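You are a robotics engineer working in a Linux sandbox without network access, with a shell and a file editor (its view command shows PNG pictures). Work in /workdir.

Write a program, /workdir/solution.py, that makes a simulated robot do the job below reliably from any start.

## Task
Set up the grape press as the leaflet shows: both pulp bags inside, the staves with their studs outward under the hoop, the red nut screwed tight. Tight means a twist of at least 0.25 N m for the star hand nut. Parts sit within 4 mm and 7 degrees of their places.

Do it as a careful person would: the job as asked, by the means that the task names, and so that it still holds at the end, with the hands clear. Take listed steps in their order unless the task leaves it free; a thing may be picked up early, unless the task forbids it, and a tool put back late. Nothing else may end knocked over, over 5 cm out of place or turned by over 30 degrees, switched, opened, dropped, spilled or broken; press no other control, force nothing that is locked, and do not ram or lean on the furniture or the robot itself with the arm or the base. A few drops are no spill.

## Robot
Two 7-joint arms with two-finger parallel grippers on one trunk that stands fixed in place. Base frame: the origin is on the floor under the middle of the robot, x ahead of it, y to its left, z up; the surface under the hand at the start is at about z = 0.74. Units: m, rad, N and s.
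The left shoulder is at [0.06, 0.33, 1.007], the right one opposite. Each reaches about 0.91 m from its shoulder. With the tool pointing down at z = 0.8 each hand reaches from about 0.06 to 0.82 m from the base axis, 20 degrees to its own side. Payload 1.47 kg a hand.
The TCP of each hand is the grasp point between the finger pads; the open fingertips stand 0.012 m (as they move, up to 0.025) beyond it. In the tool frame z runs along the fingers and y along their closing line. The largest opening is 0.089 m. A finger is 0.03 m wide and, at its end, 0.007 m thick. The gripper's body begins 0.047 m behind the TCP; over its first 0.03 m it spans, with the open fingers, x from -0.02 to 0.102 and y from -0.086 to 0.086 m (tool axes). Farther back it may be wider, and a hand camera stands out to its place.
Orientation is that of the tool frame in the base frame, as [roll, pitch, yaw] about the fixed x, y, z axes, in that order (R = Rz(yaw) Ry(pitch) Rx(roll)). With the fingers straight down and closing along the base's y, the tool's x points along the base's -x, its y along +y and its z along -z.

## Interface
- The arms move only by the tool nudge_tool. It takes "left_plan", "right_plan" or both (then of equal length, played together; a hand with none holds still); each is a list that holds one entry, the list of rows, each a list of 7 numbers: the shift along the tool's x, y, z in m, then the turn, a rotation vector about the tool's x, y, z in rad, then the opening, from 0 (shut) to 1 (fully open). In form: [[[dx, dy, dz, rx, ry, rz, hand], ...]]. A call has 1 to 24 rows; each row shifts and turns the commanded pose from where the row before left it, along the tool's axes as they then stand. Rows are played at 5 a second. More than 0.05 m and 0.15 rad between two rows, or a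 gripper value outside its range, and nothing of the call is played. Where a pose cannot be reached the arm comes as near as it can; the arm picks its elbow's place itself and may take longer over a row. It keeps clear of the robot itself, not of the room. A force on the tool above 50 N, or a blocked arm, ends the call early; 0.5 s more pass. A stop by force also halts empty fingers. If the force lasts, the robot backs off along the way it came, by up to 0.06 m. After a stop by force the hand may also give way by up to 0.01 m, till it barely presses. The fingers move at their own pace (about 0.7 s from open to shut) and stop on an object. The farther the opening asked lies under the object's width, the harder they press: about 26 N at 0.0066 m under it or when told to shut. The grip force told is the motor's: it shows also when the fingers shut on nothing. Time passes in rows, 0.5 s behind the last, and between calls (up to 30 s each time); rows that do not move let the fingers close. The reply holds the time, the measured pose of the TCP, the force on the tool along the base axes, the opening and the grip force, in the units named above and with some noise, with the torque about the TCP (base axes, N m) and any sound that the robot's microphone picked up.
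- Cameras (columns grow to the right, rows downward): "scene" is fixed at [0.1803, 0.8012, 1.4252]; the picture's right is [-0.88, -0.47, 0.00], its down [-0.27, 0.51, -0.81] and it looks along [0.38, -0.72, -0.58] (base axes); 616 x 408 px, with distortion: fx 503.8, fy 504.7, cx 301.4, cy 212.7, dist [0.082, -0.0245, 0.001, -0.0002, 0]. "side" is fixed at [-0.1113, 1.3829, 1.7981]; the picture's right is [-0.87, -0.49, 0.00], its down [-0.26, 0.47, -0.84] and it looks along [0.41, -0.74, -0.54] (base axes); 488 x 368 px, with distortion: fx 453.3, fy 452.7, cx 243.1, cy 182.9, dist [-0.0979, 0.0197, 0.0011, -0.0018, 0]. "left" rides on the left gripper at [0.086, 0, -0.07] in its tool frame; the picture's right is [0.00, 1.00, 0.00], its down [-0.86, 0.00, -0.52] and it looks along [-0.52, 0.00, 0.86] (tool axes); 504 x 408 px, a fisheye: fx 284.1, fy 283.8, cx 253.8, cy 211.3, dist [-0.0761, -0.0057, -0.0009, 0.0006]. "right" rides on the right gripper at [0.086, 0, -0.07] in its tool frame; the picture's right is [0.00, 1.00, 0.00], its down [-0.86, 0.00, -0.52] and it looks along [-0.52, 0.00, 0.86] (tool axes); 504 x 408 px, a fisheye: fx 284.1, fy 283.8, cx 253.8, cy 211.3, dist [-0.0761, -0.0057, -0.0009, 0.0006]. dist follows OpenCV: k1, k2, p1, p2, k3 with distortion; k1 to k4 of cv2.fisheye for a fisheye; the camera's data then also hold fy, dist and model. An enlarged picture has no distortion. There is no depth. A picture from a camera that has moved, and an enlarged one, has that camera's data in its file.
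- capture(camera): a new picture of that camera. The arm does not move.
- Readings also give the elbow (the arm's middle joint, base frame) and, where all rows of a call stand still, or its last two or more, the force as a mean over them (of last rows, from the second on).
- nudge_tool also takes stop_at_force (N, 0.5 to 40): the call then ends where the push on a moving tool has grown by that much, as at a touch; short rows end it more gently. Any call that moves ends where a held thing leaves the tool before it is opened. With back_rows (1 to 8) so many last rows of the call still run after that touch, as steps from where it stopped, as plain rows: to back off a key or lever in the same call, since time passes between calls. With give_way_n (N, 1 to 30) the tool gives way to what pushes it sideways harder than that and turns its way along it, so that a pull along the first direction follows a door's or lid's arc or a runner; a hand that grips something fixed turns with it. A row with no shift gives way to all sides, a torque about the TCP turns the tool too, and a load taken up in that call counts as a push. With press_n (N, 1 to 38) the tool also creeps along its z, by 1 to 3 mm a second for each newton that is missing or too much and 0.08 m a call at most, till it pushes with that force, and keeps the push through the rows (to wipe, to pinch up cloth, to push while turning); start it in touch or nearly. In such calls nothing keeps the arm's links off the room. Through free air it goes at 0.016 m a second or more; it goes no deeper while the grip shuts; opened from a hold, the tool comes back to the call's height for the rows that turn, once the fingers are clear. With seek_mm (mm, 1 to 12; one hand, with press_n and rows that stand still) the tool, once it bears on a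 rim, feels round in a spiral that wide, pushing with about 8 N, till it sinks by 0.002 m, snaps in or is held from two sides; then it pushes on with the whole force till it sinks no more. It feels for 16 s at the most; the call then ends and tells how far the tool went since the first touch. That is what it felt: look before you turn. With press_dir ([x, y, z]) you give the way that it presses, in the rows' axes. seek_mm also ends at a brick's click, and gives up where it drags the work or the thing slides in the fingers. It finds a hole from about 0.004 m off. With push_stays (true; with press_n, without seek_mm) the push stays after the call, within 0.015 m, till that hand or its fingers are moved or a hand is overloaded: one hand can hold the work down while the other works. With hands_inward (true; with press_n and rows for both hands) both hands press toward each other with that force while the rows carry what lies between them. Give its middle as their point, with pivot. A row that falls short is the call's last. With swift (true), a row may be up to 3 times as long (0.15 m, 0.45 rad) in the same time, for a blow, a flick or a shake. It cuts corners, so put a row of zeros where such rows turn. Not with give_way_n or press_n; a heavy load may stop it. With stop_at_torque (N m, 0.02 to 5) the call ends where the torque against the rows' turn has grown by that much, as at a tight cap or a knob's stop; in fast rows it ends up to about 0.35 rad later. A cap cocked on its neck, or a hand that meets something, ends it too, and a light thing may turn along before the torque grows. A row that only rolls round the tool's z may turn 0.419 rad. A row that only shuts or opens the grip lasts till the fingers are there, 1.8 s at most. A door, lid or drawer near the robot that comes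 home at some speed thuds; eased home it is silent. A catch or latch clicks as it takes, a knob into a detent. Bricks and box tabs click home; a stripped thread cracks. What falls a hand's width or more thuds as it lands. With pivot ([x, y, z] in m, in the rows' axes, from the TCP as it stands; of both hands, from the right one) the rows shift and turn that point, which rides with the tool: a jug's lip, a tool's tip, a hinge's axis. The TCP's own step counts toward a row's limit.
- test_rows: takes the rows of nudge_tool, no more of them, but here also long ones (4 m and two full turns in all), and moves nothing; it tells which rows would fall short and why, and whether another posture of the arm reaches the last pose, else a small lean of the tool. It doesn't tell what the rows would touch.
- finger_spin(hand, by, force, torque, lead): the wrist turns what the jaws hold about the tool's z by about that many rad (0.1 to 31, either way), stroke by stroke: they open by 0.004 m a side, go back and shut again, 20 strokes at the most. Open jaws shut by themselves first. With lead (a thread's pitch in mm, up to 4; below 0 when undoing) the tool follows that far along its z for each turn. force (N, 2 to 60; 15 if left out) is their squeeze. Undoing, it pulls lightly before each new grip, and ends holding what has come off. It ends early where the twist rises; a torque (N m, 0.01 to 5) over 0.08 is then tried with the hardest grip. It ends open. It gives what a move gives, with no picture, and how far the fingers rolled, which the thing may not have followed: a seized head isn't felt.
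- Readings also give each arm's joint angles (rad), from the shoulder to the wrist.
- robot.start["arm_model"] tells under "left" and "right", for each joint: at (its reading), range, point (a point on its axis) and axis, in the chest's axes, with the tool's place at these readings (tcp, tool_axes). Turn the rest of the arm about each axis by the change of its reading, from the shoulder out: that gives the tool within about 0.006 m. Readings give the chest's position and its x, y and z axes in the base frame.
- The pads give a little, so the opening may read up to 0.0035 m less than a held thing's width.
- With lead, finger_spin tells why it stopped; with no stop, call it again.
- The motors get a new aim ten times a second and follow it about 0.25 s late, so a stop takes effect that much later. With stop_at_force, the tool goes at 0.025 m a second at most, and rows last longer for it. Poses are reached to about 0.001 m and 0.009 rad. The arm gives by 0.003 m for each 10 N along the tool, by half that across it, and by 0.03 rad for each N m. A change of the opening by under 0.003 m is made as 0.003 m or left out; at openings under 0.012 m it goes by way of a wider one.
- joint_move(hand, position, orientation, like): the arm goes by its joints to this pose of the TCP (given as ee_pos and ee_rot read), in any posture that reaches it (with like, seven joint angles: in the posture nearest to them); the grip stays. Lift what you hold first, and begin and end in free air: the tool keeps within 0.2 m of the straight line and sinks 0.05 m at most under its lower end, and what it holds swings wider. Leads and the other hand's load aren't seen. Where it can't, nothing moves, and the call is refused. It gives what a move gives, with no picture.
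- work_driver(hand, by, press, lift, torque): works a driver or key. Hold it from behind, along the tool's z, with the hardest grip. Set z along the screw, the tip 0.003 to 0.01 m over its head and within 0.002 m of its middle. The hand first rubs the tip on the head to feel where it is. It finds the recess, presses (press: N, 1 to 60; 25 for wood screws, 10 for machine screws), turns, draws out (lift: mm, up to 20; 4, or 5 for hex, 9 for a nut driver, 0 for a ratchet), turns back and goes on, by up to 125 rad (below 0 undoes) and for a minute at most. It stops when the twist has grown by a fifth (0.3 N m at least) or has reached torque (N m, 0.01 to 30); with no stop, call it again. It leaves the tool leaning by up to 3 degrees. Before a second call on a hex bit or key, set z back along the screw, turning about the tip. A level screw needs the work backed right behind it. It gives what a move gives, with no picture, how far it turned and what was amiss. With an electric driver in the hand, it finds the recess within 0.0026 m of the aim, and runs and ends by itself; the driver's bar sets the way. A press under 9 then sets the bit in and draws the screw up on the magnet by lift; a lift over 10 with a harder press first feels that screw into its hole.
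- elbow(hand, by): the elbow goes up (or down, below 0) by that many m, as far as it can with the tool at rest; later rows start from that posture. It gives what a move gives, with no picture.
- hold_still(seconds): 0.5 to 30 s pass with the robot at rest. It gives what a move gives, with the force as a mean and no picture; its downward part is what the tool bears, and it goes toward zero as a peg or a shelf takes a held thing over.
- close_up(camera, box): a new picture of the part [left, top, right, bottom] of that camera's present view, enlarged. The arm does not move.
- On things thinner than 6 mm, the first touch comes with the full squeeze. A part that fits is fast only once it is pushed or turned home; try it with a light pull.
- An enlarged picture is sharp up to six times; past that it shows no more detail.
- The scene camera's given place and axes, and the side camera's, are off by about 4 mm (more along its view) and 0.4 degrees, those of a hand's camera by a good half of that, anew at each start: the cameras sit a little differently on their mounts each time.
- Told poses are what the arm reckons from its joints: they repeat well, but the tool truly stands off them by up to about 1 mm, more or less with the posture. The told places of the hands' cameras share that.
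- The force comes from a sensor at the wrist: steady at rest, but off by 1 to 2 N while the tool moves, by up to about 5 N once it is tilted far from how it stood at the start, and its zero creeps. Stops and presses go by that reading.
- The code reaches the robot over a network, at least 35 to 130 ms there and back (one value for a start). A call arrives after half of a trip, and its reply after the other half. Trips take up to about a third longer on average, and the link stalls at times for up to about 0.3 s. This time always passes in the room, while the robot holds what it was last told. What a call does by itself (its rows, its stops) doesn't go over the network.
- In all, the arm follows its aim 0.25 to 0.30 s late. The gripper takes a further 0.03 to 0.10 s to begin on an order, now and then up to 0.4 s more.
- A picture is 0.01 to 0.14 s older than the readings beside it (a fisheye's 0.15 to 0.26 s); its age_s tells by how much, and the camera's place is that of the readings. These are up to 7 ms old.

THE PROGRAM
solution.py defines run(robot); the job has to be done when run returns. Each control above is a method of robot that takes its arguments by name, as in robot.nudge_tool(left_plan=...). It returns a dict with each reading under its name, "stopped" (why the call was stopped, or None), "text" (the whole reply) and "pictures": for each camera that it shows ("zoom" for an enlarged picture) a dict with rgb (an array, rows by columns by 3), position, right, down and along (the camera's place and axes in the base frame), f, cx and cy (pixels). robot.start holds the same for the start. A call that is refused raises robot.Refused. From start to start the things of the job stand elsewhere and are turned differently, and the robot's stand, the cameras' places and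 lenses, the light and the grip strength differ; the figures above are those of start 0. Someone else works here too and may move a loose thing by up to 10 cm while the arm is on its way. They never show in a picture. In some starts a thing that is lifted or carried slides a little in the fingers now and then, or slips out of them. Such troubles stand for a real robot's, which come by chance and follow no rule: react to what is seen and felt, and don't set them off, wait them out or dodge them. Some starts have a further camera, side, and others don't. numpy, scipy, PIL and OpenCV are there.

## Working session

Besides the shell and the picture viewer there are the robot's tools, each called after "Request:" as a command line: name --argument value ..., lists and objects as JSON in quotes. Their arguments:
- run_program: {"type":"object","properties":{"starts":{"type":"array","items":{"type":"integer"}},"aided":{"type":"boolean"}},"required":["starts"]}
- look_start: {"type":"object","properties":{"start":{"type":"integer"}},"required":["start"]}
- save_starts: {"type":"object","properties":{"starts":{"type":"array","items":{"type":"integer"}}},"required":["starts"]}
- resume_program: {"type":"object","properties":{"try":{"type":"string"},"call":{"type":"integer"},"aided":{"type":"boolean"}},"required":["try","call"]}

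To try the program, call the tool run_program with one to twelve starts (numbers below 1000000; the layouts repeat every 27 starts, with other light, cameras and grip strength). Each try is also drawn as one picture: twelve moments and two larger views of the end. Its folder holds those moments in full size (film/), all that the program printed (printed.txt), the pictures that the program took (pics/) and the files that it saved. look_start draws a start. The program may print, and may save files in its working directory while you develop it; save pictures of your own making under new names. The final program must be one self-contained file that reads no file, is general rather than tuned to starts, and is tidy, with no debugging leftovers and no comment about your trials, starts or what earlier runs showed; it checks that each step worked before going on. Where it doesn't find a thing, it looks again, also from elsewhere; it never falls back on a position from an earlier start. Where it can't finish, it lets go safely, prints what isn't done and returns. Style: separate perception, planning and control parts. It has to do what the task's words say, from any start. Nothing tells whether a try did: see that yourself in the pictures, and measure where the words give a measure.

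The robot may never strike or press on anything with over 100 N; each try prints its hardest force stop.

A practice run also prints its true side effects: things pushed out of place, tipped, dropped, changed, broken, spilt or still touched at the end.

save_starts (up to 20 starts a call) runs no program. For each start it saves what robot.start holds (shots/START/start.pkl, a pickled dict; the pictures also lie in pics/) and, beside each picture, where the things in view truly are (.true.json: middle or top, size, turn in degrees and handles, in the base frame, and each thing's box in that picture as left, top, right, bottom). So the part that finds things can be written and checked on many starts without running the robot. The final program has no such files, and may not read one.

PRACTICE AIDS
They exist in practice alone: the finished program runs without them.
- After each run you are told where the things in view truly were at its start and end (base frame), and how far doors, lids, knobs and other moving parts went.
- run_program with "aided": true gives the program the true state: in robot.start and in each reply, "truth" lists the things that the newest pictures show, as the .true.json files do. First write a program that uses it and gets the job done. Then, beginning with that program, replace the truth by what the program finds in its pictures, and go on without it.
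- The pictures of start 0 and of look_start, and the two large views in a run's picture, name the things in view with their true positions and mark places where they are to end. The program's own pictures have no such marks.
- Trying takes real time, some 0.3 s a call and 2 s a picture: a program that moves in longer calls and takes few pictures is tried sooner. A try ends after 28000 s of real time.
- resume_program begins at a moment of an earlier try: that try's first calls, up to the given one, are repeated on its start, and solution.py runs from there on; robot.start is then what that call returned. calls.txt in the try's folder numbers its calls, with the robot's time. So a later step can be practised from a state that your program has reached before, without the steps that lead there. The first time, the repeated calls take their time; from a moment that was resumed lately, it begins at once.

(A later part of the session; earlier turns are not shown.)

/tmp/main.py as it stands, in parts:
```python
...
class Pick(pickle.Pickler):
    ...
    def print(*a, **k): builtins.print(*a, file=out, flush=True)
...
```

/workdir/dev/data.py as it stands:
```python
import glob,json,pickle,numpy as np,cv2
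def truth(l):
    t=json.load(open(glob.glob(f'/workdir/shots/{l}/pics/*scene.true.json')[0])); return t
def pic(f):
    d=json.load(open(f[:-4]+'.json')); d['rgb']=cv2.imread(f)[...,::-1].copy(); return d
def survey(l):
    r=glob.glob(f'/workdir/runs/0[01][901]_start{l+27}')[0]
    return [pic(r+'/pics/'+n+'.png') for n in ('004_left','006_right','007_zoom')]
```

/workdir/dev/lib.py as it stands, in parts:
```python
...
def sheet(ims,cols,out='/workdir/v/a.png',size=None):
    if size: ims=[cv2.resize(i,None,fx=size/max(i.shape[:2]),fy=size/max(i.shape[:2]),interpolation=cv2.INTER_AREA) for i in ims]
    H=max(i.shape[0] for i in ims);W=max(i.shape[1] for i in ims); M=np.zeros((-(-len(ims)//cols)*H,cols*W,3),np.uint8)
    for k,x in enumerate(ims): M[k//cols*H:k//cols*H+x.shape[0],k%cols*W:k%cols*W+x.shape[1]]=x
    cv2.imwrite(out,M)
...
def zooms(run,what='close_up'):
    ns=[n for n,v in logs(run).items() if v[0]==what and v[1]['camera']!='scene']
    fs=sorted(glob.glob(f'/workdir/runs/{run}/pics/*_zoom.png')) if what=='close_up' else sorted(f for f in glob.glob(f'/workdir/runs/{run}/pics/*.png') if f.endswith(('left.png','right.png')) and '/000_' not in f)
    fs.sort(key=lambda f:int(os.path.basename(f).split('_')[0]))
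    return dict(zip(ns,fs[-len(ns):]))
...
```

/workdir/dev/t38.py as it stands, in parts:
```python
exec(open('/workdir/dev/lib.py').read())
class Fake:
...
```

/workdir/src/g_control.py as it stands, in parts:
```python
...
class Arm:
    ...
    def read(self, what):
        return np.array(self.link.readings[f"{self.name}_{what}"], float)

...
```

```bash
cd /workdir && cat src/h_job.py
```

```text
# ======================================================================================
# The job
# ======================================================================================

ORDER = ("bag", "stave", "hoop", "plate", "washer", "nut")
MOST_TAKES, MOST_SETBACKS, PATIENCE = 14, 6, 3200


def survey_pose(hand):
    return tool_pose((0.56, 0.27 * SIDE[hand], 1.10), 0.0, 31 * DEG)


def rest_pose(hand):
    return tool_pose((0.40, 0.46 * SIDE[hand], 1.03), 0.25 * SIDE[hand], 10 * DEG)


class Job:
    def __init__(self, robot):
        self.link = Link(robot)
        self.arms = {hand: Arm(self.link, hand) for hand in HANDS}
        self.press = None
        self.parts = []
        self.filled = set()  # the sockets that hold a stave, by their azimuths

    def log(self, *words):  # dbg
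        print(f"[{self.link.readings['time_s']:.0f}s #{self.link.robot.count}]", *words)  # dbg

    def solids(self, *without):
        """Everything on the table, but for some parts or named fixtures."""
        fixed = [s.at(self.press) for name, solids in FIXTURES.items() if name not in without for s in solids]
        return fixed + [s for part in self.parts if part not in without for s in part.solids()]

    def loose(self, kind):
        return [part for part in self.parts if part.kind == kind and not part.is_placed]

    def use(self, hand):
        """The arm, with the other one out of its way."""
        other = self.arms[other_hand(hand)]
        if norm((other.aim - rest_pose(other.name))[:3, 3]) > 0.02:
            other.travel(rest_pose(other.name))
        return self.arms[hand]

    # ------------------------------------------------------------------ looking round

    def wide_views(self):
        """A look over the whole table with each hand."""
        for arm in self.arms.values():
            arm.open_to(FULL_GAP)
            arm.move_by(max(1.06 - arm.aim[2, 3], 0) * UP)
            arm.swing_to(survey_pose(arm.name))
        return [arm.glance() for arm in self.arms.values()]

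    def survey(self):
        """Finds the press and the loose parts, and tells each hand's camera how it sits."""
        for arm, view in zip(self.arms.values(), self.wide_views()):
            arm.cast = colour_cast(view)
        views = [arm.glance() for arm in self.arms.values()]
        self.press = find_press(views)
        if self.press is None:
            raise Trouble("the press is not in sight")
        self.parts += [Part("stave", self.press @ shift(x, y, 0) @ spin(z=np.pi)) for x in RACK_X for y in RACK_Y]
        seen = {hand: self.calibrate(self.use(hand)) for hand in reversed(HANDS)}
        for stave in self.loose("stave"):
            stave.pose = seen["left"] @ inverse(self.press) @ stave.pose
        self.press = seen["left"]
        self.arms["right"].bias = seen["right"] @ inverse(self.press)
        for kind in ("bag", "bag", "hoop", "plate", "washer", "nut"):
            part = Part(kind, shift(z=-1))
            part.pose = next(iter(self.candidates(views, part)), part.pose)
            self.parts.append(part)
            self.log("spotted", kind, place(inverse(self.press), part.pose[:3, 3]).round(3))  # dbg

    def calibrate(self, arm):
        """Gives the press frame as this arm finds it."""
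        target, views = place(self.press, PAN_HEIGHT * UP), []
        for twist, pitch in np.array([(-70, 10), (0, 30), (70, 10)]) * DEG:
            arm.travel(view_pose(arm.name, target, 0.27, self.solids(), twist * SIDE[arm.name], pitch), rest=True)
            views.append(arm.zoom(place(self.press, CORNERS["pan"]), 0.025))
        press, arm.mount_error, share = calibrate(views, self.press)
        self.log("calibrated", arm.name, press[:3, 3].round(4), round(bearing(press[:, 0]) / DEG, 2), round(share, 2))  # dbg
        if share < 0.3:
            raise Trouble("the pan does not show clearly")
        return press

    def lookalikes(self, part, margin=0.0):
        """What a picture could pass off for the part."""
        solids = list(FIXTURES["leaflet"])
        if margin or part.kind == "nut":
            solids.append(cylinder(PAN_RADIUS + margin, 0, PAN_HEIGHT))
        if part.kind == "nut" and self.filled and not margin:
            solids.append(Screen(BASKET.pose, BASKET.half, True))
        if part.kind == "plate" and self.filled:
            solids.append(cylinder(RING_OUTSIDE + 0.003, PAN_HEIGHT, PAN_FLOOR + STAVE_HEIGHT + 0.002))
        if part.kind == "hoop":
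            solids += FIXTURES["holders"]
        return [s.at(self.press) for s in solids]

    def candidates(self, views, part, refuted=()):
        """Where wide views suggest that the part lies, but for the points where it was sought in vain.
        One that has fallen may lie on the press, too."""
        poses = rough_poses(views, part.kind, self.press, self.lookalikes(part, 0.025), [])
        if part.is_disturbed:
            supports = [s.at(self.press) for s in FIXTURES["pan"]] + [s for p in self.parts if p.is_placed for s in p.solids()]
            on_press = rough_poses(views, part.kind, self.press, self.lookalikes(part), supports)
            poses = on_press + [pose for pose in poses if all(norm((pose - other)[:3, 3]) > 0.03 for other in on_press)]
        twins = [other.middle() for other in self.parts if other.kind == part.kind and other is not part]
        return [pose for pose in poses if all(norm((pose[:3, 3] - twin)[:2]) > 0.04 for twin in twins)
                and all(norm((pose[:3, 3] - point)[:2]) > 0.02 for point in refuted)]

    def inspect(self, part, refuted, pitch):
        """Looks closely, from two sides, for a part about where it is expected; tells whether it is there."""
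        arm, views = self.use(nearer_hand(part.middle())), []
        arm.open_to(FULL_GAP)
        stands = [view_pose(arm.name, part.middle(), 0.27, self.solids(), 0, pitch, side) for side in degrees(-18, 18)]
        for stand in sorted(stands, key=lambda pose: norm(pose[:3, 3] - arm.aim[:3, 3])):
            arm.travel(stand, rest=True)
            if not views:
                near = [(norm((pose[:3, 3] - part.middle())[:2]), pose) for pose in self.candidates([arm.glance()], part, refuted)]
                distance, pose = min(near, key=lambda one: one[0], default=(np.inf, None))
                if distance < 0.14 and (distance > 0.012 or part.is_disturbed):
                    self.log("  elsewhere", part.kind, round(distance, 3), pose[:3, 3].round(3))  # dbg
                    part.pose = pose
                elif any(norm(part.middle() - point) < 0.02 for point in refuted):
                    return False
            views.append(arm.zoom(part.middle()[None], part.radius() + 0.025))
        pose = recognise(views, part, self.press, self.lookalikes(part), self.solids(part, "table", "board"))
        if pose is not None:
            part.pose, part.is_disturbed = pose, False
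            if part.kind != "nut":
                part.cloth = cloth_beside(views, part, self.press)
            report(self, part)  # dbg
        return pose is not None

    def inspect_staves(self, stave, point, radius):
        """Looks from three sides at the staves round a point; tells whether the one that is sought is there."""
        hand, stands = three_stands(point, self.solids())
        arm, sketches = self.use(hand), []
        arm.open_to(FULL_GAP)
        for stand in min(stands, stands[::-1], key=lambda order: norm((order[0] - arm.aim)[:3, 3])):
            arm.travel(stand, rest=True)
            sketches.append(Sketch(arm.zoom(point[None], radius)))
        views = [sketch.view for sketch in sketches]
        for other in self.loose("stave"):
            if other is not stave and not other.is_disturbed and all(v.shows(v.project(other.corners())).all() for v in views):
                pose = settle_stave(sketches, other.pose)
                other.pose, other.is_disturbed = (other.pose, True) if pose is None else (pose, False)
        stave.is_disturbed = True
        unknown = [other for other in self.loose("stave") if other.is_disturbed]
        bodies = self.solids(*unknown, "pan", "holders")
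        boxes = find_staves(sketches, self.press, bodies, self.solids(*unknown))
        sought = [other for other in unknown if other is stave or norm((other.middle() - point)[:2]) < radius - 0.02]
        for other, middle in matched(sought, boxes):
            other.pose, other.is_disturbed = with_stud(views, middle, other.pose, bodies), False
            self.log("found stave", other.middle().round(4), "tilt", round(tilt_of(other.pose) / DEG), "stud", other.pose[:3, 0].round(2))  # dbg
            report(self, other)  # dbg
        return not stave.is_disturbed

    def locate_stave(self, stave):
        """Finds a stave that has fallen or been moved."""
        expected = stave.middle()
        for point in search_points(expected, self.press):
            if self.inspect_staves(stave, point, 0.11):
                if norm(stave.middle() - expected) < 0.01 or self.inspect_staves(stave, stave.middle(), 0.085):
                    return
        stave.pose = shift(*expected[:2], -1)
        raise OutOfReach("a stave is not to be found")

    def locate(self, part):
        """Finds just how a loose part lies: where it was last seen, or else anywhere on the table."""
        if part.kind == "stave":
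            if part.is_disturbed or tilt_of(part.pose) > 15 * DEG:
                self.locate_stave(part)
            return
        refuted, other_pitches = [], itertools.cycle(degrees(12, 38))
        for part.pose in self.likely_places(part, refuted):
            if self.inspect(part, refuted, SIGHT_ANGLE) or self.inspect(part, refuted, next(other_pitches)):
                return
            refuted.append(part.middle())
            part.is_disturbed = True
        raise OutOfReach(f"the {part.kind} is not to be found")

    def likely_places(self, part, refuted):
        """Where to look for a part, one pose after another: under where it was last seen, wherever wide views
        suggest, and round the press, which may hide it."""
        if part.pose[2, 3] > 0:
            yield from 2 * [sunk(part, self.solids(part))]
        yield from self.candidates(self.wide_views(), part, refuted)[:3]
        for point in [SPINDLE_TOP * UP, *circle(PAN_RADIUS + 0.04, 0, 4)]:
            yield sunk(Part(part.kind, self.press @ shift(*point)), self.solids(part, "spindle"))

    # --------------------------------------------------------------- taking and leaving

    def fetch(self, part, goals):
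        """Takes up a part so that it can go to one of the goals, by way of a handier spot if need be.
        Gives the arm and its goal."""
        for _ in range(MOST_TAKES):
            if self.link.readings["time_s"] > PATIENCE:
                raise Trouble("the job takes too long")
            self.locate(part)
            for stave in self.loose("stave"):
                if stave.is_disturbed and stave is not part and not stave.is_put_off:
                    self.inspect_staves(stave, stave.middle(), 0.11)
            way = plan_exact(part, goals, self.solids(part))
            if way is None:
                self.restage(part, goals)
            elif self.take(part, way):
                return self.arms[way.hand], self.arms[way.hand].bias @ way.goal
        raise OutOfReach(f"the {part.kind} does not stay in the fingers")

    def restage(self, part, goals):
        """Moves a part that cannot go straight to a goal to a handier spot; or a stave that is in the way of that."""
        part, way = self.next_move(part, goals)
        if way.track:
            self.push(part, way)
        elif self.take(part, way):
            if way.taker:
                self.hand_over(self.arms[way.hand], way.goal, *way.taker)
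                self.put_away(goals)
            else:
                self.put_down(self.arms[way.hand], way.goal)

    def next_move(self, part, goals):
        """The part to move, and how, so that a part gets handier. Where there is no room at all,
        the fingers may brush past things."""
        for planner, leeway in ((plan_staging, 0), (plan_push, 0), (plan_staging, 0.002), (plan_staging, 0.004), (plan_push, 0.003)):
            move = self.first_move(part, goals, planner, leeway)
            if move is not None:
                return move
        raise OutOfReach(f"the {part.kind} lies where no hand can take it")

    def first_move(self, part, goals, planner, leeway):
        """The part and the way that a planner finds for it, or else a stave that bars that way and
        how to set it aside; or None."""
        @functools.cache
        def way_without(count):
            solids = [s.shrunk(leeway * (s.half.max() < 0.1)) for s in self.solids(part, *near[:count])]
            return planner(part, self.press, goals, solids)

        near = sorted((s for s in self.loose("stave") if s is not part), key=lambda s: clearance(s.corners(), part.solids(), 1))
        if way_without(0) is not None:
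            return part, way_without(0)
        counts = [min(count, len(near)) for count in (1, 2, 4, 7)]
        for count in counts if way_without(counts[-1]) is not None else ():
            way = way_without(count)
            if way is not None:
                tools = way.track or [part.pose @ way.grasp.taking]
                for stave in sorted(near[:count], key=lambda s: min(room(t, way.grasp.gap, s.solids(), (0, APPROACH)) for t in tools)):
                    aside = plan_staging(stave, self.press, [], self.solids(stave))
                    if aside is not None:
                        return stave, aside
        return None

    def push(self, part, way):
        """Slides or turns a part with shut fingers."""
        arm, start = self.use(way.hand), way.track[0]
        self.log("push", part.kind, way.hand, [t[:3, 3].round(3) for t in (start, way.track[-1])], "lean", round(np.arccos(min(-start[2, 2], 1)) / DEG))  # dbg
        arm.open_to(0)
        arm.travel(within_reach(arm.name, moved(start, 0.04 * UP), 0.004))
        if not arm.move(start, stop_at_force=4):
            arm.play(way.track[1:], stop_at_force=7)
            part.pose = way.goal
            arm.move_by(0.006 * unit((way.track[-2] - way.track[-1])[:3, 3]))
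        arm.move(within_reach(arm.name, moved(arm.aim, 0.05 * UP), 0.004))
        part.is_disturbed = True

    def hand_over(self, giver, meeting, grasp, tool):
        """Lets the other hand take the bag that one holds; where that fails, the first one keeps it."""
        taker, bag = self.arms[other_hand(giver.name)], giver.held
        giver.travel(meeting @ giver.grasp)
        taker.open_to(grasp.gap)
        taker.travel(tool @ shift(z=-2 * APPROACH), rest=True)
        bag.pose = meeting
        views = [arm.zoom(bag.corners(), 0.02) for arm in (giver, taker)]
        tool = see_offered(views, bag, self.press, giver.solids() + taker.solids()) @ inverse(meeting) @ tool
        taker.move(tool @ shift(z=-APPROACH))
< truncated lines 277-287 >
...:
        """Looks whether a part stands within 4 mm of where it is believed to."""
        pose = look_again(arm.zoom(part.corners(), 0.015), part, shift(*part.middle()), spread,
                          self.solids(part, "table", "board", "pan") + arm.solids(), WORST_GLIMPSE)
        return pose is not None and norm(Part(part.kind, pose).middle() - part.middle()) < 0.004

    def is_as_believed(self, arm, stave):
        """Looks whether a standing stave stands as it is believed to, and notes how it does."""
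        sketch, believed = Sketch(arm.zoom(stave.corners(), 0.015)), stave.pose
        pose = settle_stave([sketch], believed)
        if pose is believed:
            stave.pose = with_stud([sketch.view], pose @ shift(z=STAVE_HEIGHT / 2), pose, [])
        else:
            stave.is_disturbed = True
        return np.allclose(stave.pose, believed) and not stave.is_disturbed

    def take(self, part, way):
        """Grips a part and lifts it; tells whether that worked."""
        arm, grasp = self.use(way.hand), way.grasp
        tool = part.pose @ grasp.taking
        self.log("take", part.kind, way.hand, "cost", round(way.cost, 1), "w", grasp.width, round(grasp.gap, 3), "roll", round(roll_of(grasp) / DEG), "lean", [round(np.arccos(min(-t[2, 2], 1)) / DEG) for t in (tool, way.goal @ grasp.holding)], "to", way.goal[:3, 3].round(3), round(tilt_of(way.goal) / DEG))  # dbg
        arm.open_to(grasp.gap)
        before = within_reach(arm.name, tool @ shift(z=-APPROACH), 0.004)
        arm.travel(before, rest=True)
        if part.kind != "stave" and not self.is_there(arm, part):
            return False
        if part.kind == "stave" and grasp.holding[2, 2] < -0.8 and not self.is_as_believed(arm, part):
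            part.missed_from.append(tool)
            return False
        if self.close_on(arm, part, grasp, tool):
            aside = way_from_under_pan(part, self.press)
            if norm(aside) > 0.002:
                arm.move_by(aside, stop_at_force=5)
            arm.move(within_reach(arm.name, moved(arm.aim, 0.03 * UP), 0.004))
            return True
        part.is_disturbed = True
        part.missed_from.append(tool)
        arm.move(before)
        return False

    @staticmethod
    def close_on(arm, part, grasp, tool):
        """Goes the last stretch to a part and grips it; tells whether the fingers hold it."""
        arm.move(tool, stop_at_force=5)
        if norm((arm.pose - tool)[:3, 3]) < 0.004:
            is_upturned_nut = part.kind == "nut" and part.pose[2, 2] < 0.5  # the pads may pass its wings
            holding, play = grasp.holding.copy(), 0.015 if is_upturned_nut else min(0.008, 0.4 * grasp.width)
            holding[:3, 3] += holding[:3, :3] @ ((inverse(tool) @ arm.pose)[:3, 3] * (1, 0, 1))
            more = 0.0015 if snag(part.cloth, tool, grasp.gap) else play + 0.03 * np.sin(roll_of(grasp))
            if arm.grip(part, holding, grasp.width - play, grasp.width + more):
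                return True
            arm.set_gap(grasp.gap)
        print("   missed", ((arm.pose - tool)[:3, 3] * 1000).round(1), arm.force)  # dbg
        return False

    def put_down(self, arm, spot):
        """Sets what the hand holds on the table."""
        arm.travel(within_reach(arm.name, moved(spot, 0.015 * UP) @ arm.grasp, 0.004), rest=True)
        arm.move(moved(spot, -0.012 * UP) @ arm.grasp, step=0.002, stop_at_force=2.5)
        self.log("put down", place(inverse(spot), arm.held_pose()[:3, 3]).round(4), arm.force)  # dbg
        self.leave(arm, 0.02)

    @staticmethod
    def leave(arm, wider):
        arm.release(wider)
        arm.move(within_reach(arm.name, arm.aim @ shift(z=-APPROACH), 0.004))

    def leave_on(self, arm, seat, wider):
        """Lets go of a part in its seat, and looks whether it stays there."""
        part = arm.held
        self.leave(arm, wider)
        part.pose = seat
        if not self.is_there(arm, part):
            raise Setback(f"the {part.kind} is not seen in its place")
        part.is_placed = True

    def see_held(self, arm):
        """Looks whether what the hand holds has slid in the fingers."""
        part = arm.held
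        part.pose = arm.held_pose()
        view = arm.zoom(part.corners(), 0.012)
        pose = look_again(view, part, arm.pose, [0.003, 0, 0.003, 0, 0.04, 0],
                          arm.solids() + self.solids(part, "table", "board", "pan"), WORST_MISFIT[part.kind])
        if pose is not None:
            part.pose, arm.grasp = pose, inverse(pose) @ arm.pose

    def lower(self, arm, goal, play):
        """Lowers what the hand holds onto its goal, feeling round for the way if it rests more than
        `play` above. Gives how far above it ends."""
        foot = inverse(arm.grasp)[:3, 3]
        arm.centre(foot, goal[:3, 3])
        for attempt in range(2):
            if attempt:
                self.wiggle(arm, 0.003)
            arm.move_by((goal[2, 3] - 0.003 - place(arm.pose, foot)[2]) * UP, step=0.002, stop_at_force=3)
            self.log("  lowered", ((place(arm.pose, foot) - goal[:3, 3]) * 1000).round(1), arm.force, arm.read("moment"))  # dbg
            above = place(arm.pose, foot)[2] - goal[2, 3]
            if above <= play or arm.held.kind == "hoop":
                break
        return above

    # --------------------------------------------------------------------------- bags

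    def set_bag(self):
        bag = self.loose("bag")[0]
        taken = [other.pose for other in self.parts if other.kind == "bag" and other.is_placed]
        arm, pocket = self.fetch(bag, seats("bag", self.press, taken))
        arm.travel(within_reach(arm.name, pocket @ shift(0.014, 0, 0.028) @ arm.grasp, 0.004), rest=True)
        arm.zoom(place(arm.held_pose(), CORNERS["bag"]), 0.012)  # dbg
        arm.move(pocket @ shift(0, 0, 0.020) @ arm.grasp, stop_at_force=4)
        if self.lower(arm, pocket, 0.008) > 0.008:
            arm.move(moved(arm.aim, 0.012 * UP + 0.014 * pocket[:3, 0]))
            raise Setback("a bag does not go into the pan")
        self.leave_on(arm, pocket, 0.004)

    # ------------------------------------------------------------------------- staves

    def set_stave(self):
        """Sets one more stave, in the leaflet's order."""
        steps = [[azimuth for azimuth in step if azimuth not in self.filled] for step in SOCKET_STEPS]
        waiting = [socket_pose(self.press, azimuth) for step in steps for azimuth in step]
        staves = [stave for stave in self.loose("stave") if not stave.is_put_off] or self.loose("stave")
        stave, number = next_stave(staves, waiting[:len(staves)], len(steps[0] or steps[1]))
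        self.log("stave for", (steps[0] + steps[1])[number])  # dbg
        try:
            arm, entry = self.fetch(stave, [waiting[number]])
        except OutOfReach as trouble:
            if stave.is_put_off:
                raise
            print(f"Put off till the end: {trouble}.")
            stave.is_put_off = True
            return
        self.seat_stave(arm, inverse(arm.bias) @ entry)
        stave.is_placed = True
        self.filled.add((steps[0] + steps[1])[number])
        checkpoint(self, f"stave {len(self.filled)}")  # dbg

    def aim_stave(self, arm, entry):
        """Looks at the stave's foot and the socket together; gives the socket's mouth as seen."""
        stave = arm.held
        view = arm.zoom(np.vstack([place(arm.held_pose(), [[0, 0, 0], [0, 0, 0.05]]), entry[:3, 3]]), 0.028)
        others = self.solids(stave, "pan", "board", "table")
        stave.pose, stave_share = see_held_stave(view, arm.held_pose(), others)
        press, pan_share = see_pan(view, arm.bias @ self.press, others + stave.solids() + arm.solids())
        self.log("seen stave", ((inverse(arm.held_pose()) @ stave.pose)[:3, 3] * 1000).round(1), (turn_of(inverse(arm.held_pose()) @ stave.pose) * 1000).round(), round(stave_share, 2), "pan", ((press - self.press)[:2, 3] * 1000).round(1), round(pan_share, 2))  # dbg
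        if stave_share > 0.4:
            arm.grasp = inverse(stave.pose) @ arm.pose
        return (press @ inverse(self.press) if pan_share > 0.3 else arm.bias) @ entry

    def seat_stave(self, arm, entry):
        """Sets the stave in the hand into the socket with this mouth."""
        def depth():
            return mouth[2, 3] - arm.held_pose()[2, 3]

        for attempt in range(4):
            look = within_reach(arm.name, look_pose(entry, arm.grasp), 0.004)
            if attempt:
                arm.play([moved(arm.aim, 0.012 * UP), look], rest=True)
            else:
                arm.travel(look, rest=True)
            mouth = self.aim_stave(arm, entry)
            arm.play([moved(mouth, 0.011 * UP) @ arm.grasp, mouth @ shift(z=0.007) @ arm.grasp], rest=True)
            arm.centre(inverse(arm.grasp)[:3, 3], place(mouth, 0.007 * UP))
            arm.move_by(-0.012 * mouth[:3, 2], step=0.001, stop_at_force=3)
            self.log("probe", (place(inverse(mouth), arm.held_pose()[:3, 3]) * 1000).round(1), arm.force)  # dbg
            rim = depth()
            if rim < 0.003:
                arm.zoom(place(arm.held_pose(), [[0, 0, 0]]), 0.02)  # dbg
                self.wiggle(arm, 0.003)
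                self.log("wiggle", (place(inverse(mouth), arm.held_pose()[:3, 3]) * 1000).round(1), arm.force)  # dbg
            if depth() >= min(rim + 0.003, 0.003):
                arm.move_by((depth() - SOCKET_DEPTH - 0.004) * mouth[:3, 2], step=0.002, stop_at_force=4)
                self.log("home", (place(inverse(mouth), arm.held_pose()[:3, 3]) * 1000).round(1), arm.force)  # dbg
                if depth() >= min(rim + 0.009, 0.006):
                    arm.release(0.008)
                    arm.move_by(0.025 * UP)
                    return
            arm.grasp = shift(z=np.clip(-rim - 0.001, 0, 0.008)) @ arm.grasp
        raise Setback("a stave does not go into its socket")

    @staticmethod
    def wiggle(arm, radius):
        """Presses lightly and feels round for the hole."""
        radii = np.minimum(0.0004 * np.arange(1, 19), radius)
        spiral = [moved(arm.aim, r * spin(z=k * 60 * DEG)[:3, 0]) for k, r in enumerate(radii)]
        down = (-UP @ arm.aim[:3, :3]).tolist()
        arm.play(spiral + [arm.aim], rest=True, press_n=2.5, press_dir=down)

    # ----------------------------------------------------- hoop, plate, washer and nut

    def hover(self, arm, seat, height):
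        """Brings what the hand holds over its seat, just above a height over the mat."""
        over = moved(seat, (MAT_Z + height - seat[2, 3]) * UP)
        arm.travel(within_reach(arm.name, moved(over, 0.012 * UP) @ arm.grasp, 0.004), rest=True)
        self.see_held(arm)
        arm.move(moved(over, 0.003 * UP) @ arm.grasp, step=0.01, rest=True)
        return over

    def thread_on(self, arm, seat, rim, play):
        """Lowers what the hand holds over a rim at some height, to within `play` of its seat."""
        for _ in range(2):
            self.hover(arm, seat, rim)
            if self.lower(arm, seat, play) <= play:
                return
            arm.zoom(arm.held.corners(), 0.01)  # dbg
            arm.move_by(0.01 * UP)
        raise Setback(f"the {arm.held.kind} does not go on")

    def slip_on(self, kind):
        """Lowers the hoop over the staves, or the plate or the washer over the spindle."""
        part, = self.loose(kind)
        arm, seat = self.fetch(part, seats(part.kind, self.press, []))
        checkpoint(self, "fetched " + part.kind)  # dbg
        self.thread_on(arm, seat, PAN_FLOOR + STAVE_HEIGHT if part.kind == "hoop" else SPINDLE_TOP, 0.004)
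        self.leave_on(arm, seat, 0.006)

    def screw_on(self):
        """Sets the nut on the spindle and turns it till it is tight on the washer."""
        nut, = self.loose("nut")
        arm, start = self.fetch(nut, seats("nut", self.press, []))
        checkpoint(self, "fetched nut")  # dbg
        seat = moved(start, (seat_height("nut") - SPINDLE_TOP) * UP)
        self.thread_on(arm, seat, SPINDLE_TOP, SPINDLE_TOP - seat_height("nut") - 0.003)
        checkpoint(self, "nut on top")  # dbg
        to_go, grasp = 2 * np.pi * (arm.held_pose() - seat)[2, 3] / THREAD_PITCH, arm.grasp
        for _ in range(8):
            rolled, is_tight = arm.screw(25, 1.3 * NUT_TORQUE)
            to_go -= rolled
            self.log("screwed", rolled, is_tight, round(to_go, 1), arm.pose[:3, 3].round(4))  # dbg
            if is_tight and to_go < 3 * np.pi:
                nut.pose = moved(arm.pose @ inverse(grasp), seat[:3, 3] - (arm.pose @ inverse(grasp))[:3, 3])
                arm.move(within_reach(arm.name, moved(arm.aim, APPROACH * UP), 0.004))
                if not self.is_there(arm, nut, [0, 0, 0.003, 0, 0, 0.1]):
                    raise Trouble("the nut is tight, but is not seen down on the washer")
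                nut.is_placed = True
                return
            if is_tight:
                to_go -= arm.screw(-np.pi, 5 * NUT_TORQUE)[0]
        raise Trouble("the nut does not come tight on the washer")

    # ------------------------------------------------------------------ the whole job

    def set_all(self, kind):
        """Sets all parts of a kind; after a setback the part in question is begun anew."""
        step = {"bag": self.set_bag, "stave": self.set_stave, "nut": self.screw_on}.get(kind, lambda: self.slip_on(kind))
        setbacks = 0
        while self.loose(kind):
            try:
                self.put_away()
                if not (setbacks and self.is_in_place(self.loose(kind)[0])):
                    step()
                setbacks = 0
            except Setback as setback:
                print(f"Setback: {setback}.")
                self.log("SETBACK", setback)  # dbg
                checkpoint(self, "setback")  # dbg
                setbacks += 1
                if setbacks > MOST_SETBACKS:
                    raise

    def is_in_place(self, part):
        """Looks whether a part that was let go, or fell, has come to rest in its seat, and notes that."""
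        if part.is_disturbed and part.kind not in ("stave", "nut"):
            self.locate(part)
            part.is_placed = is_seated(part, self.press)
        return part.is_placed

    def put_away(self, goals=()):
        """Sets what a hand holds on the free table, where it is handy for some goals."""
        for arm in self.arms.values():
            if arm.held is not None:
                grasp = grasp_with(0, arm.gap, arm.grasp, arm.grasp)
                spot = plan_leaving(arm.held.kind, arm.name, grasp, self.press, goals, self.solids(arm.held))
                if spot is None:
                    raise Trouble(f"there is no room to put the {arm.held.kind} down")
                self.put_down(arm, spot)

    def withdraw(self):
        """Puts back what a hand still holds, and takes both hands away."""
        self.put_away()
        for arm in self.arms.values():
            arm.travel(rest_pose(arm.name))
```

```bash
cd /workdir && cat > dev/mont.py <<'E'
exec(open('/workdir/dev/lib.py').read())
# usage: mont.py RUN first last  (picture files by number)
run=sys.argv[1]; a,b=int(sys.argv[2]),int(sys.argv[3])
fs=sorted(glob.glob(f'/workdir/runs/{run}/pics/*.png'),key=lambda f:int(os.path.basename(f).split('_')[0]))
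ims=[]
for f in fs:
    n=int(os.path.basename(f).split('_')[0])
    if a<=n<=b:
        i=cv2.imread(f); cv2.putText(i,os.path.basename(f)[:-4],(5,20),0,0.7,(0,255,0),2); ims.append(i)
sheet(ims,int(sys.argv[4]) if len(sys.argv)>4 else 4,size=int(sys.argv[5]) if len(sys.argv)>5 else 390)
print(len(ims))
E
ls runs/036_start135/pics | grep png | tail -90 | tr '\n' ' '; python3 dev/mont.py 036_start135 410 445
```

```text
171_zoom.png 182_zoom.png 189_zoom.png 200_zoom.png 206_zoom.png 216_zoom.png 223_zoom.png 232_zoom.png 238_zoom.png 249_zoom.png 256_zoom.png 264_zoom.png 271_zoom.png 281_zoom.png 283_zoom.png 285_zoom.png 287_zoom.png 290_zoom.png 296_zoom.png 305_zoom.png 311_zoom.png 320_zoom.png 326_zoom.png 335_zoom.png 340_zoom.png 350_zoom.png 356_zoom.png 364_zoom.png 374_right.png 375_zoom.png 377_zoom.png 379_zoom.png 385_zoom.png 393_zoom.png 395_right.png 396_zoom.png 398_zoom.png 400_zoom.png 404_right.png 405_zoom.png 407_zoom.png 410_zoom.png 414_right.png 415_zoom.png 417_zoom.png 419_zoom.png 423_right.png 424_zoom.png 426_zoom.png 428_zoom.png 433_right.png 434_zoom.png 436_zoom.png 438_zoom.png 442_right.png 443_zoom.png 445_zoom.png 447_zoom.png 451_right.png 452_zoom.png 454_zoom.png 457_zoom.png 461_right.png 462_zoom.png 464_zoom.png 466_zoom.png 470_right.png 471_zoom.png 473_zoom.png 476_zoom.png 481_right.png 482_zoom.png 484_zoom.png 486_zoom.png 490_right.png 491_zoom.png 493_zoom.png 495_zoom.png 499_right.png 500_zoom.png 502_zoom.png 505_zoom.png 509_right.png 510_zoom.png 512_zoom.png 514_zoom.png 518_right.png 519_zoom.png 521_zoom.png 524_zoom.png 16
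```

```bash
cd /workdir && python3 dev/mont.py 036_start135 393 420
```

```text
13
```

View /workdir/v/a.png

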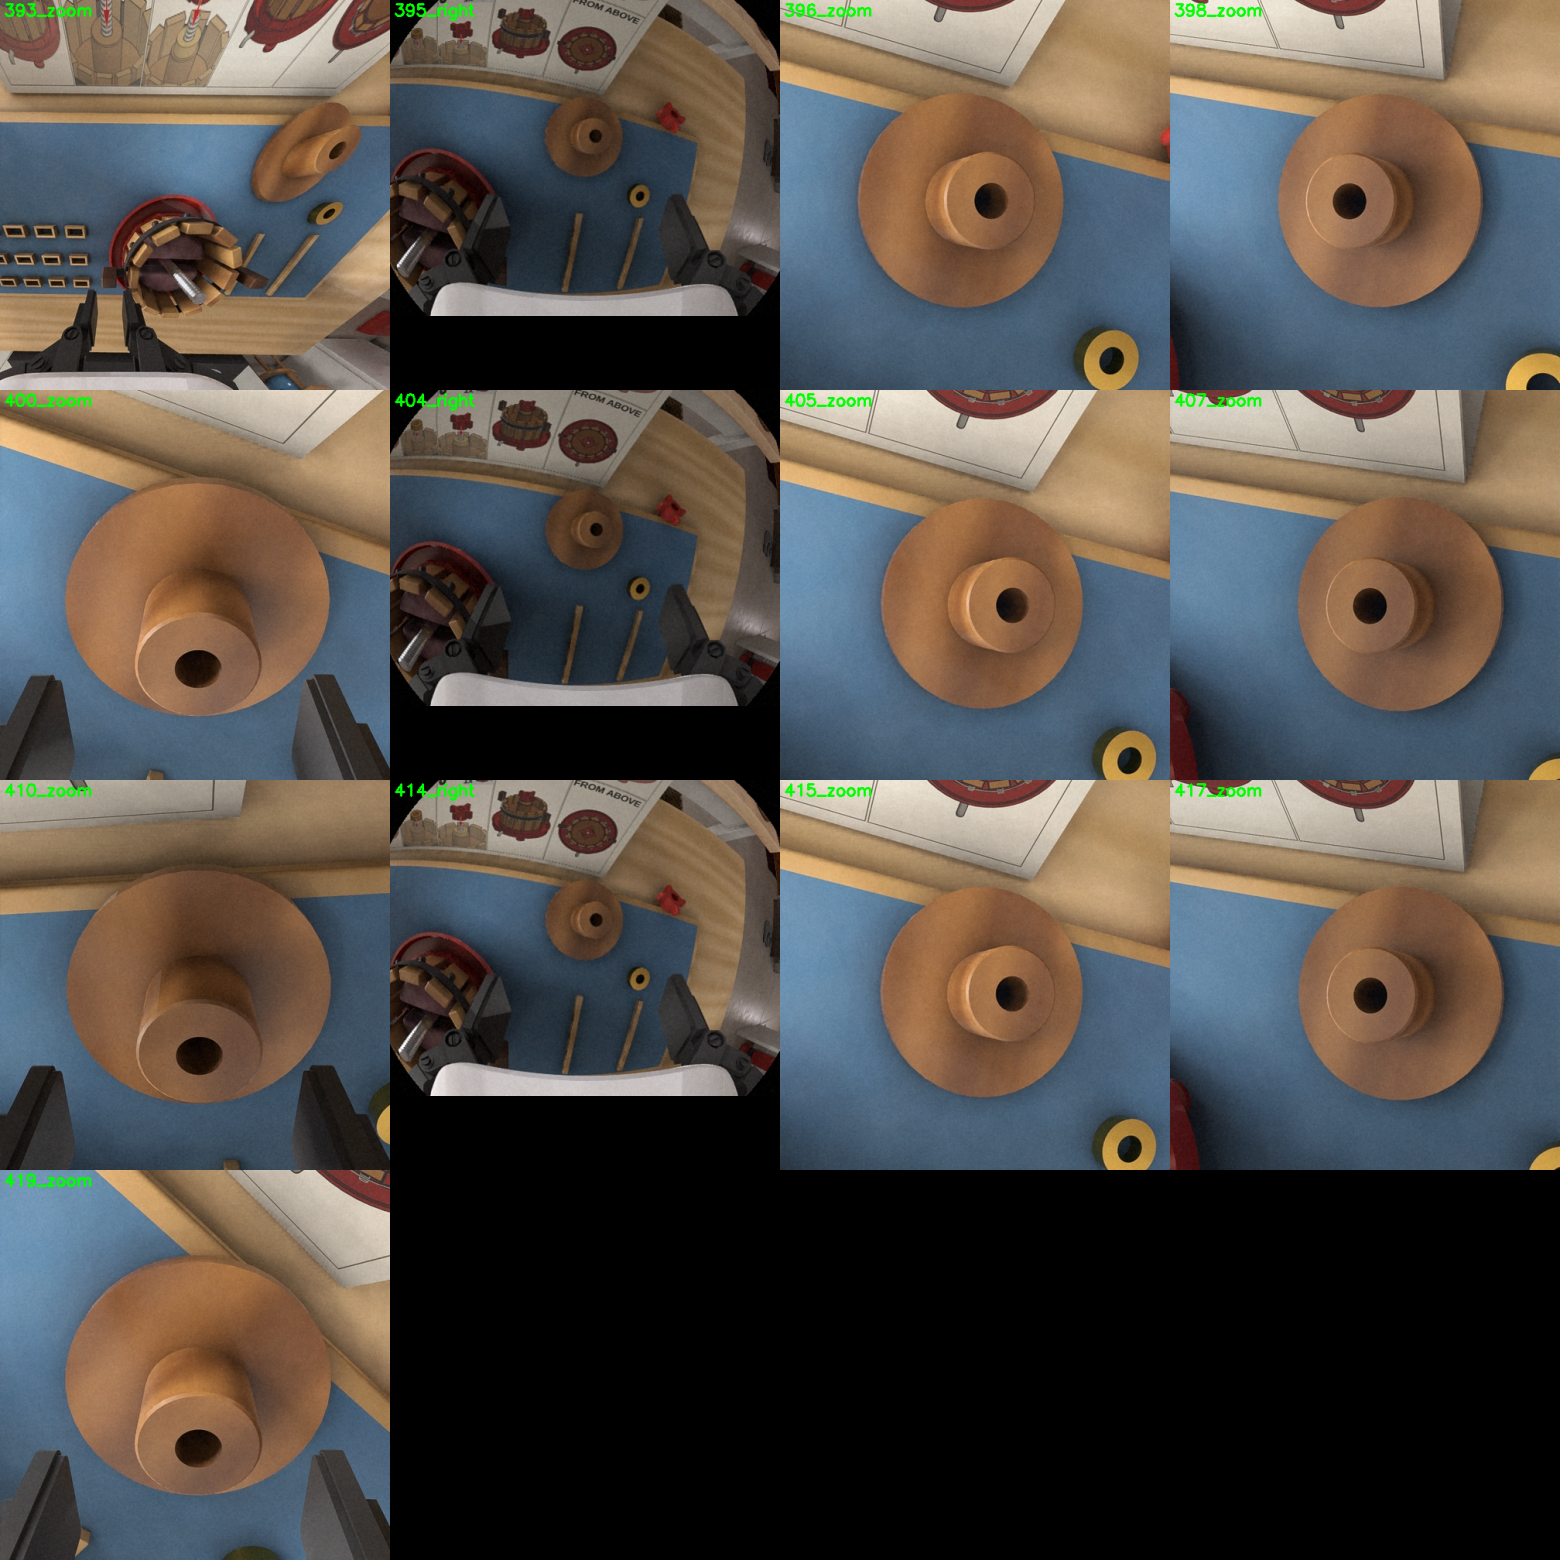

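```bash
cd /workdir && cat > solution.py <<'E'
def run(robot):
    print(robot.start["text"])
    print(robot.capture(camera="right")["text"])
    print(robot.hold_still(seconds=1)["text"])
E
cat src/g_control.py
```

```text
# ======================================================================================
# Control
# ======================================================================================

LONGEST_STEP, WIDEST_TURN, MOST_ROWS = 0.048, 0.145, 24


class Link:
    """The robot, and its newest readings."""

    def __init__(self, robot):
        self.robot, self.readings, self.at_rest = robot, robot.start, True

    def call(self, control, **arguments):
        reply = getattr(self.robot, control)(**arguments)
        self.readings = {**self.readings, **reply}
        return reply

    def rest(self):
        """Pictures and forces lag behind a move."""
        if not self.at_rest:
            self.call("hold_still", seconds=0.5)
            self.at_rest = True


class Arm:
    """One arm with its gripper and its camera."""

    def __init__(self, link, name):
        self.link, self.name = link, name
        self.aim = self.pose
        self.opening = min(self.gap / FULL_GAP, 1.0)
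        self.held, self.grasp, self.held_gap = None, None, 0.0
        self.lens = Camera(link.readings["pictures"][name])
        self.mount = inverse(self.pose) @ self.lens.pose
        self.mount_error, self.cast = np.eye(4), np.zeros(2)
        self.bias = np.eye(4)  # from where things are believed to be to where this arm finds them

    # ------------------------------------------------------------------------ readings

    def read(self, what):
        return np.array(self.link.readings[f"{self.name}_{what}"], float)

    @property
    def pose(self):
        return shift(*self.read("ee_pos")) @ spin(*Rotation.from_euler("xyz", self.read("ee_rot")).as_rotvec())

    @property
    def gap(self):
        return float(self.read("finger_gap"))

    @property
    def force(self):
        return self.read("force")

    def held_pose(self):
        return self.pose @ inverse(self.grasp)

    def solids(self):
        return [s.at(self.pose) for s in gripper_solids(self.gap)[:8]]

    # ------------------------------------------------------------------------ pictures

    def view(self, control, **arguments):
        self.link.rest()
        pictures = self.link.call(control, camera=self.name, **arguments)["pictures"]
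        return View(pictures["zoom" if control == "close_up" else self.name], self.mount_error, self.cast)

    def glance(self):
        return self.view("capture")

    def zoom(self, points, margin):
        """An enlarged picture of the points and `margin` round them."""
        camera = self.lens.at(self.pose @ self.mount @ self.mount_error)
        pixels = camera.project(points)
        pad = margin * camera.focal[0] / norm(np.mean(points, 0) - camera.pose[:3, 3])
        half = np.clip((pixels.max(0) - pixels.min(0)).max() / 2 + pad, 42, 150)
        middle = np.clip((pixels.max(0) + pixels.min(0)) / 2, half, camera.size - half - 1)
        return self.view("close_up", box=[int(v) for v in (*(middle - half), *(middle + half))])

    # --------------------------------------------------------------------------- moves

    def rows_to(self, poses, step):
        """The rows from the commanded pose through these poses, each with the pose it ends at."""
        rows, at = [], self.aim
        for pose in poses:
            travel, turn = pose[:3, 3] - at[:3, 3], turn_of(inverse(at) @ pose)
            count = int(max(norm(travel) / step, norm(turn) / WIDEST_TURN) - 1e-6) + 1
            for _ in range(max(count, 1)):
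                row = [*(travel / count @ at[:3, :3]), *(turn / count)]
                at = at @ offset(row)
                rows.append(([float(v) for v in row] + [float(self.opening)], at))
        return rows

    def play(self, poses, step=LONGEST_STEP, rest=False, **options):
        """Moves through the poses. Gives None, or why the robot stopped early."""
        rows = self.rows_to(list(poses) + 2 * rest * [poses[-1]], step)
        stopped = None
        while rows and not stopped:
            now, rows = rows[:MOST_ROWS], rows[MOST_ROWS:]
            stopped = self.link.call("nudge_tool", **{f"{self.name}_plan": [[row for row, _ in now]]}, **options)["stopped"]
            self.aim = self.nearest_to_tool([self.aim] + [pose for _, pose in now]) if stopped else now[-1][1]
            if stopped and "as much as was asked" not in stopped: print("   STOP", stopped)  # dbg
            self.link.at_rest = rest and not stopped
            self.check_hold()
        error = inverse(self.aim) @ self.pose
        if options.get("press_n") or norm(error[:3, 3]) > 0.006 or norm(turn_of(error)) > 0.04:
            if not options.get("press_n"): print("   RESYNC", (error[:3, 3] * 1000).round(1), turn_of(error).round(3), self.read("joint angles"))  # dbg
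            self.aim = self.pose
        return stopped

    def nearest_to_tool(self, path):
        """The pose on the path where the tool has got to: there a stop leaves the commanded pose."""
        tool = self.pose
        between = [moved(a, t * (b[:3, 3] - a[:3, 3])) @ spin(*t * turn_of(inverse(a) @ b))
                   for a, b in zip(path, path[1:]) for t in np.linspace(0, 1, 21)]
        return min(between, key=lambda p: norm(p[:3, 3] - tool[:3, 3]) + 0.03 * norm(p[:3, :3] - tool[:3, :3]))

    def check_hold(self):
        if self.held is not None and self.gap < 0.55 * self.held_gap:
            raise Setback(f"the {self.let_go().kind} slips out of the fingers")

    def let_go(self):
        """Notes that the part in the hand is free from here on, and gives it."""
        part, part.pose, part.is_disturbed = self.held, self.held_pose(), True
        self.held = None
        return part

    def move(self, pose, **options):
        return self.play([pose], **options)

    def move_by(self, by, **options):
        return self.move(moved(self.aim, by), **options)

    def travel(self, goal, rest=False):
        """Goes to a pose in free air, over everything on the table."""
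        hanging = gripper_points(self.gap)
        if self.held is not None:
            hanging = np.vstack([hanging, place(inverse(self.grasp), CORNERS[self.held.kind])])
        for attempt in range(3):
            if attempt == 2:
                self.unwind()
            elif attempt or abs(swivel(self.name, self.pose, self.read("elbow"))) > 30 * DEG:
                s0, t0 = swivel(self.name, self.pose, self.read("elbow")), self.link.readings["time_s"]  # dbg
                self.link.call("elbow", hand=self.name, by=0.2)
                print("   elbow", attempt, round(s0 / DEG), round(swivel(self.name, self.pose, self.read("elbow")) / DEG), self.link.readings["time_s"] - t0, ((self.pose - self.aim)[:3, 3] * 1000).round(1))  # dbg
            up, across, down = route(self.name, self.aim, goal, hanging)
            if not self.play(up + up[-1:] + across + across[-1:] + down, rest=rest):
                if norm(self.pose[:3, 3] - goal[:3, 3]) < 0.006:
                    return
        raise Trouble(f"the {self.name} arm does not get to {goal[:3, 3].round(3)}")

    def unwind(self):
        """Rises well above the table and takes up the usual posture, where the wrist has turned over."""
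        high = moved(self.aim, max(1.08 - self.aim[2, 3], 0) * UP)
        self.move(within_reach(self.name, high))
        self.swing_to(within_reach(self.name, tool_pose(self.aim[:3, 3], outward(self.name, self.aim[:3, 3]))))

    def swing_to(self, goal):
        """Goes by the joints, into the elbow-up posture; only well above the table."""
        self.link.call("joint_move", hand=self.name, position=goal[:3, 3].tolist(),
                       orientation=Rotation.from_matrix(goal[:3, :3]).as_euler("xyz").tolist(),
                       like=[float(angle) for angle in posture(self.name, goal)])
        self.aim, self.link.at_rest = goal, False

    def centre(self, point, target, tolerance=0.0004):
        """Corrects by the readings till a point of the tool frame is over the target."""
        for _ in range(2):
            error = (target - place(self.pose, point)) * (1, 1, 0)
            if norm(error) > tolerance:
                self.move_by(error)

    def open_to(self, gap):
        self.opening = float(np.clip(gap / FULL_GAP, 0, 1))

    def set_gap(self, gap):
        self.open_to(gap)
        self.move(self.aim)

    def grip(self, part, grasp, least, most):
        """Shuts the fingers; tells whether they hold something of the expected width."""
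        self.set_gap(0.0)
        if least <= self.gap <= most:
            self.held, self.grasp, self.held_gap = part, grasp, self.gap
        print("   grip", part.kind, self.gap, self.read("grip_force"), self.force)  # dbg
        return self.held is not None

    def release(self, wider):
        """Opens the fingers by that much more."""
        self.let_go()
        self.set_gap(self.gap + wider)

    def screw(self, by, torque):
        """Turns the nut between the fingers, and ends open. Gives how far, and whether the torque was reached."""
        self.held = None
        reply = self.link.call("finger_spin", hand=self.name, by=by, force=15, torque=torque,
                               lead=np.sign(by) * THREAD_PITCH * 1000)
        self.aim, self.link.at_rest = self.pose, False
        self.open_to(self.gap)
        if reply["stopped"]: print("   SPIN", reply["stopped"])  # dbg
        return np.sign(by) * abs(reply["fingers rolled"]), "torque" in (reply["stopped"] or "")
```

Request:
resume_program --try "036_start135" --call 355

```text
start 135: the program ran to its end; ended at 736 s after 2 calls; force stops 0; side effects: none; picture: runs/037_start135/film.png
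truly, at the start (base frame, m): grape press pan middle [0.595, -0.02, 0.831], turned -90.0 degrees; grape pulp bag middle [0.598, 0.419, 0.766], turned -168.0 degrees; grape pulp bag middle [0.732, 0.145, 0.779], turned -90.0 degrees; press stave middle [0.526, 0.3, 0.799], turned -90.0 degrees; press stave middle [0.526, 0.245, 0.799], turned -90.0 degrees; press stave middle [0.526, 0.19, 0.799], turned -90.0 degrees; press stave middle [0.526, 0.135, 0.799], turned -90.0 degrees; press stave middle [0.581, 0.3, 0.799], turned -90.0 degrees; press stave middle [0.581, 0.245, 0.799], turned -90.0 degrees; press stave middle [0.581, 0.19, 0.799], turned -90.0 degrees; press stave middle [0.581, 0.135, 0.799], turned -90.0 degrees; press stave middle [0.636, 0.3, 0.799], turned -90.0 degrees; press stave middle [0.636, 0.245, 0.799], turned -90.0 degrees; press stave middle [0.636, 0.19, 0.799], turned -90.0 degrees; press stave middle [0.636, 0.135, 0.799], turned -90.0 degrees; press hoop middle [0.57, -0.26, 0.778], turned -90.0 degrees
truly, at the end (base frame, m): grape press pan middle [0.595, -0.02, 0.831], turned -90.0 degrees; grape pulp bag middle [0.576, -0.022, 0.805], turned -87.0 degrees; grape pulp bag middle [0.635, -0.021, 0.805], turned -91.0 degrees; press stave middle [0.66, 0.013, 0.825], turned 120.0 degrees; press stave middle [0.636, 0.036, 0.825], turned 151.0 degrees; press stave middle [0.637, -0.075, 0.825], turned 30.0 degrees; press stave middle [0.66, -0.052, 0.825], turned 60.0 degrees; press stave middle [0.605, 0.043, 0.825], turned 180.0 degrees; press stave middle [0.669, -0.02, 0.825], turned 90.0 degrees; press stave middle [0.55, 0.012, 0.825], turned -119.0 degrees; press stave middle [0.605, -0.083, 0.826], turned 0.0 degrees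; press stave middle [0.573, 0.035, 0.825], turned -150.0 degrees; press stave middle [0.573, -0.075, 0.825], turned -30.0 degrees; press stave middle [0.549, -0.052, 0.825], turned -60.0 degrees; press stave middle [0.541, -0.019, 0.825], turned -90.0 degrees; press hoop middle [0.605, -0.018, 0.862], turned -89.0 degrees
time_s: 734.5
left_ee_pos: [0.4014, 0.4597, 1.0338]
left_ee_rot: [-3.133, -0.175, 0.246]
left_force: [-0.2, 0.0, -0.1]
left_moment: [0.0, -0.02, 0.0]
left_finger_gap: 0.0179
left_grip_force: 0.2
left_joint angles: [-0.058, -0.552, -0.255, 2.386, -0.148, 1.119, 0.014]
left_elbow: [-0.051, 0.3371, 1.283]
right_ee_pos: [0.7449, -0.191, 0.796]
right_ee_rot: [-3.135, -0.005, 0.325]
right_force: [0.8, 0.2, 0.0]
right_moment: [-0.02, 0.12, -0.03]
right_finger_gap: 0.0629
right_grip_force: 0.0
right_joint angles: [-0.017, 1.07, 0.433, 0.962, -0.401, 1.178, 0.035]
right_elbow: [0.34, -0.313, 1.1059]
right joints allow a turn about the tool's z of: [3.316, -3.142]
chest position: [-0.0003, -0.0002, 1.0068]
chest axes: [[1.0, 0.0, 0.0], [0.0, 1.0, 0.0], [0.0, 0.0, 1.0]]
taken
time_s: 736.2
left_ee_pos: [0.4014, 0.4596, 1.0338]
left_ee_rot: [-3.133, -0.175, 0.246]
left_force: [-0.2, 0.0, -0.3]
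left_mean force: [-0.18, -0.02, -0.22]
left_moment: [0.0, -0.04, -0.01]
left_finger_gap: 0.0179
left_grip_force: 0.0
left_joint angles: [-0.058, -0.552, -0.255, 2.386, -0.148, 1.119, 0.014]
left_elbow: [-0.051, 0.3371, 1.283]
right_ee_pos: [0.7445, -0.1909, 0.7948]
right_ee_rot: [-3.135, -0.005, 0.325]
right_force: [0.5, 0.0, -0.1]
right_mean force: [0.46, 0.13, -0.06]
right_moment: [0.0, 0.09, -0.02]
right_finger_gap: 0.0629
right_grip_force: 0.1
right_joint angles: [-0.017, 1.07, 0.431, 0.962, -0.4, 1.176, 0.035]
right_elbow: [0.34, -0.313, 1.1059]
chest position: [-0.0003, -0.0002, 1.0068]
chest axes: [[1.0, 0.0, 0.0], [0.0, 1.0, 0.0], [0.0, 0.0, 1.0]]
```

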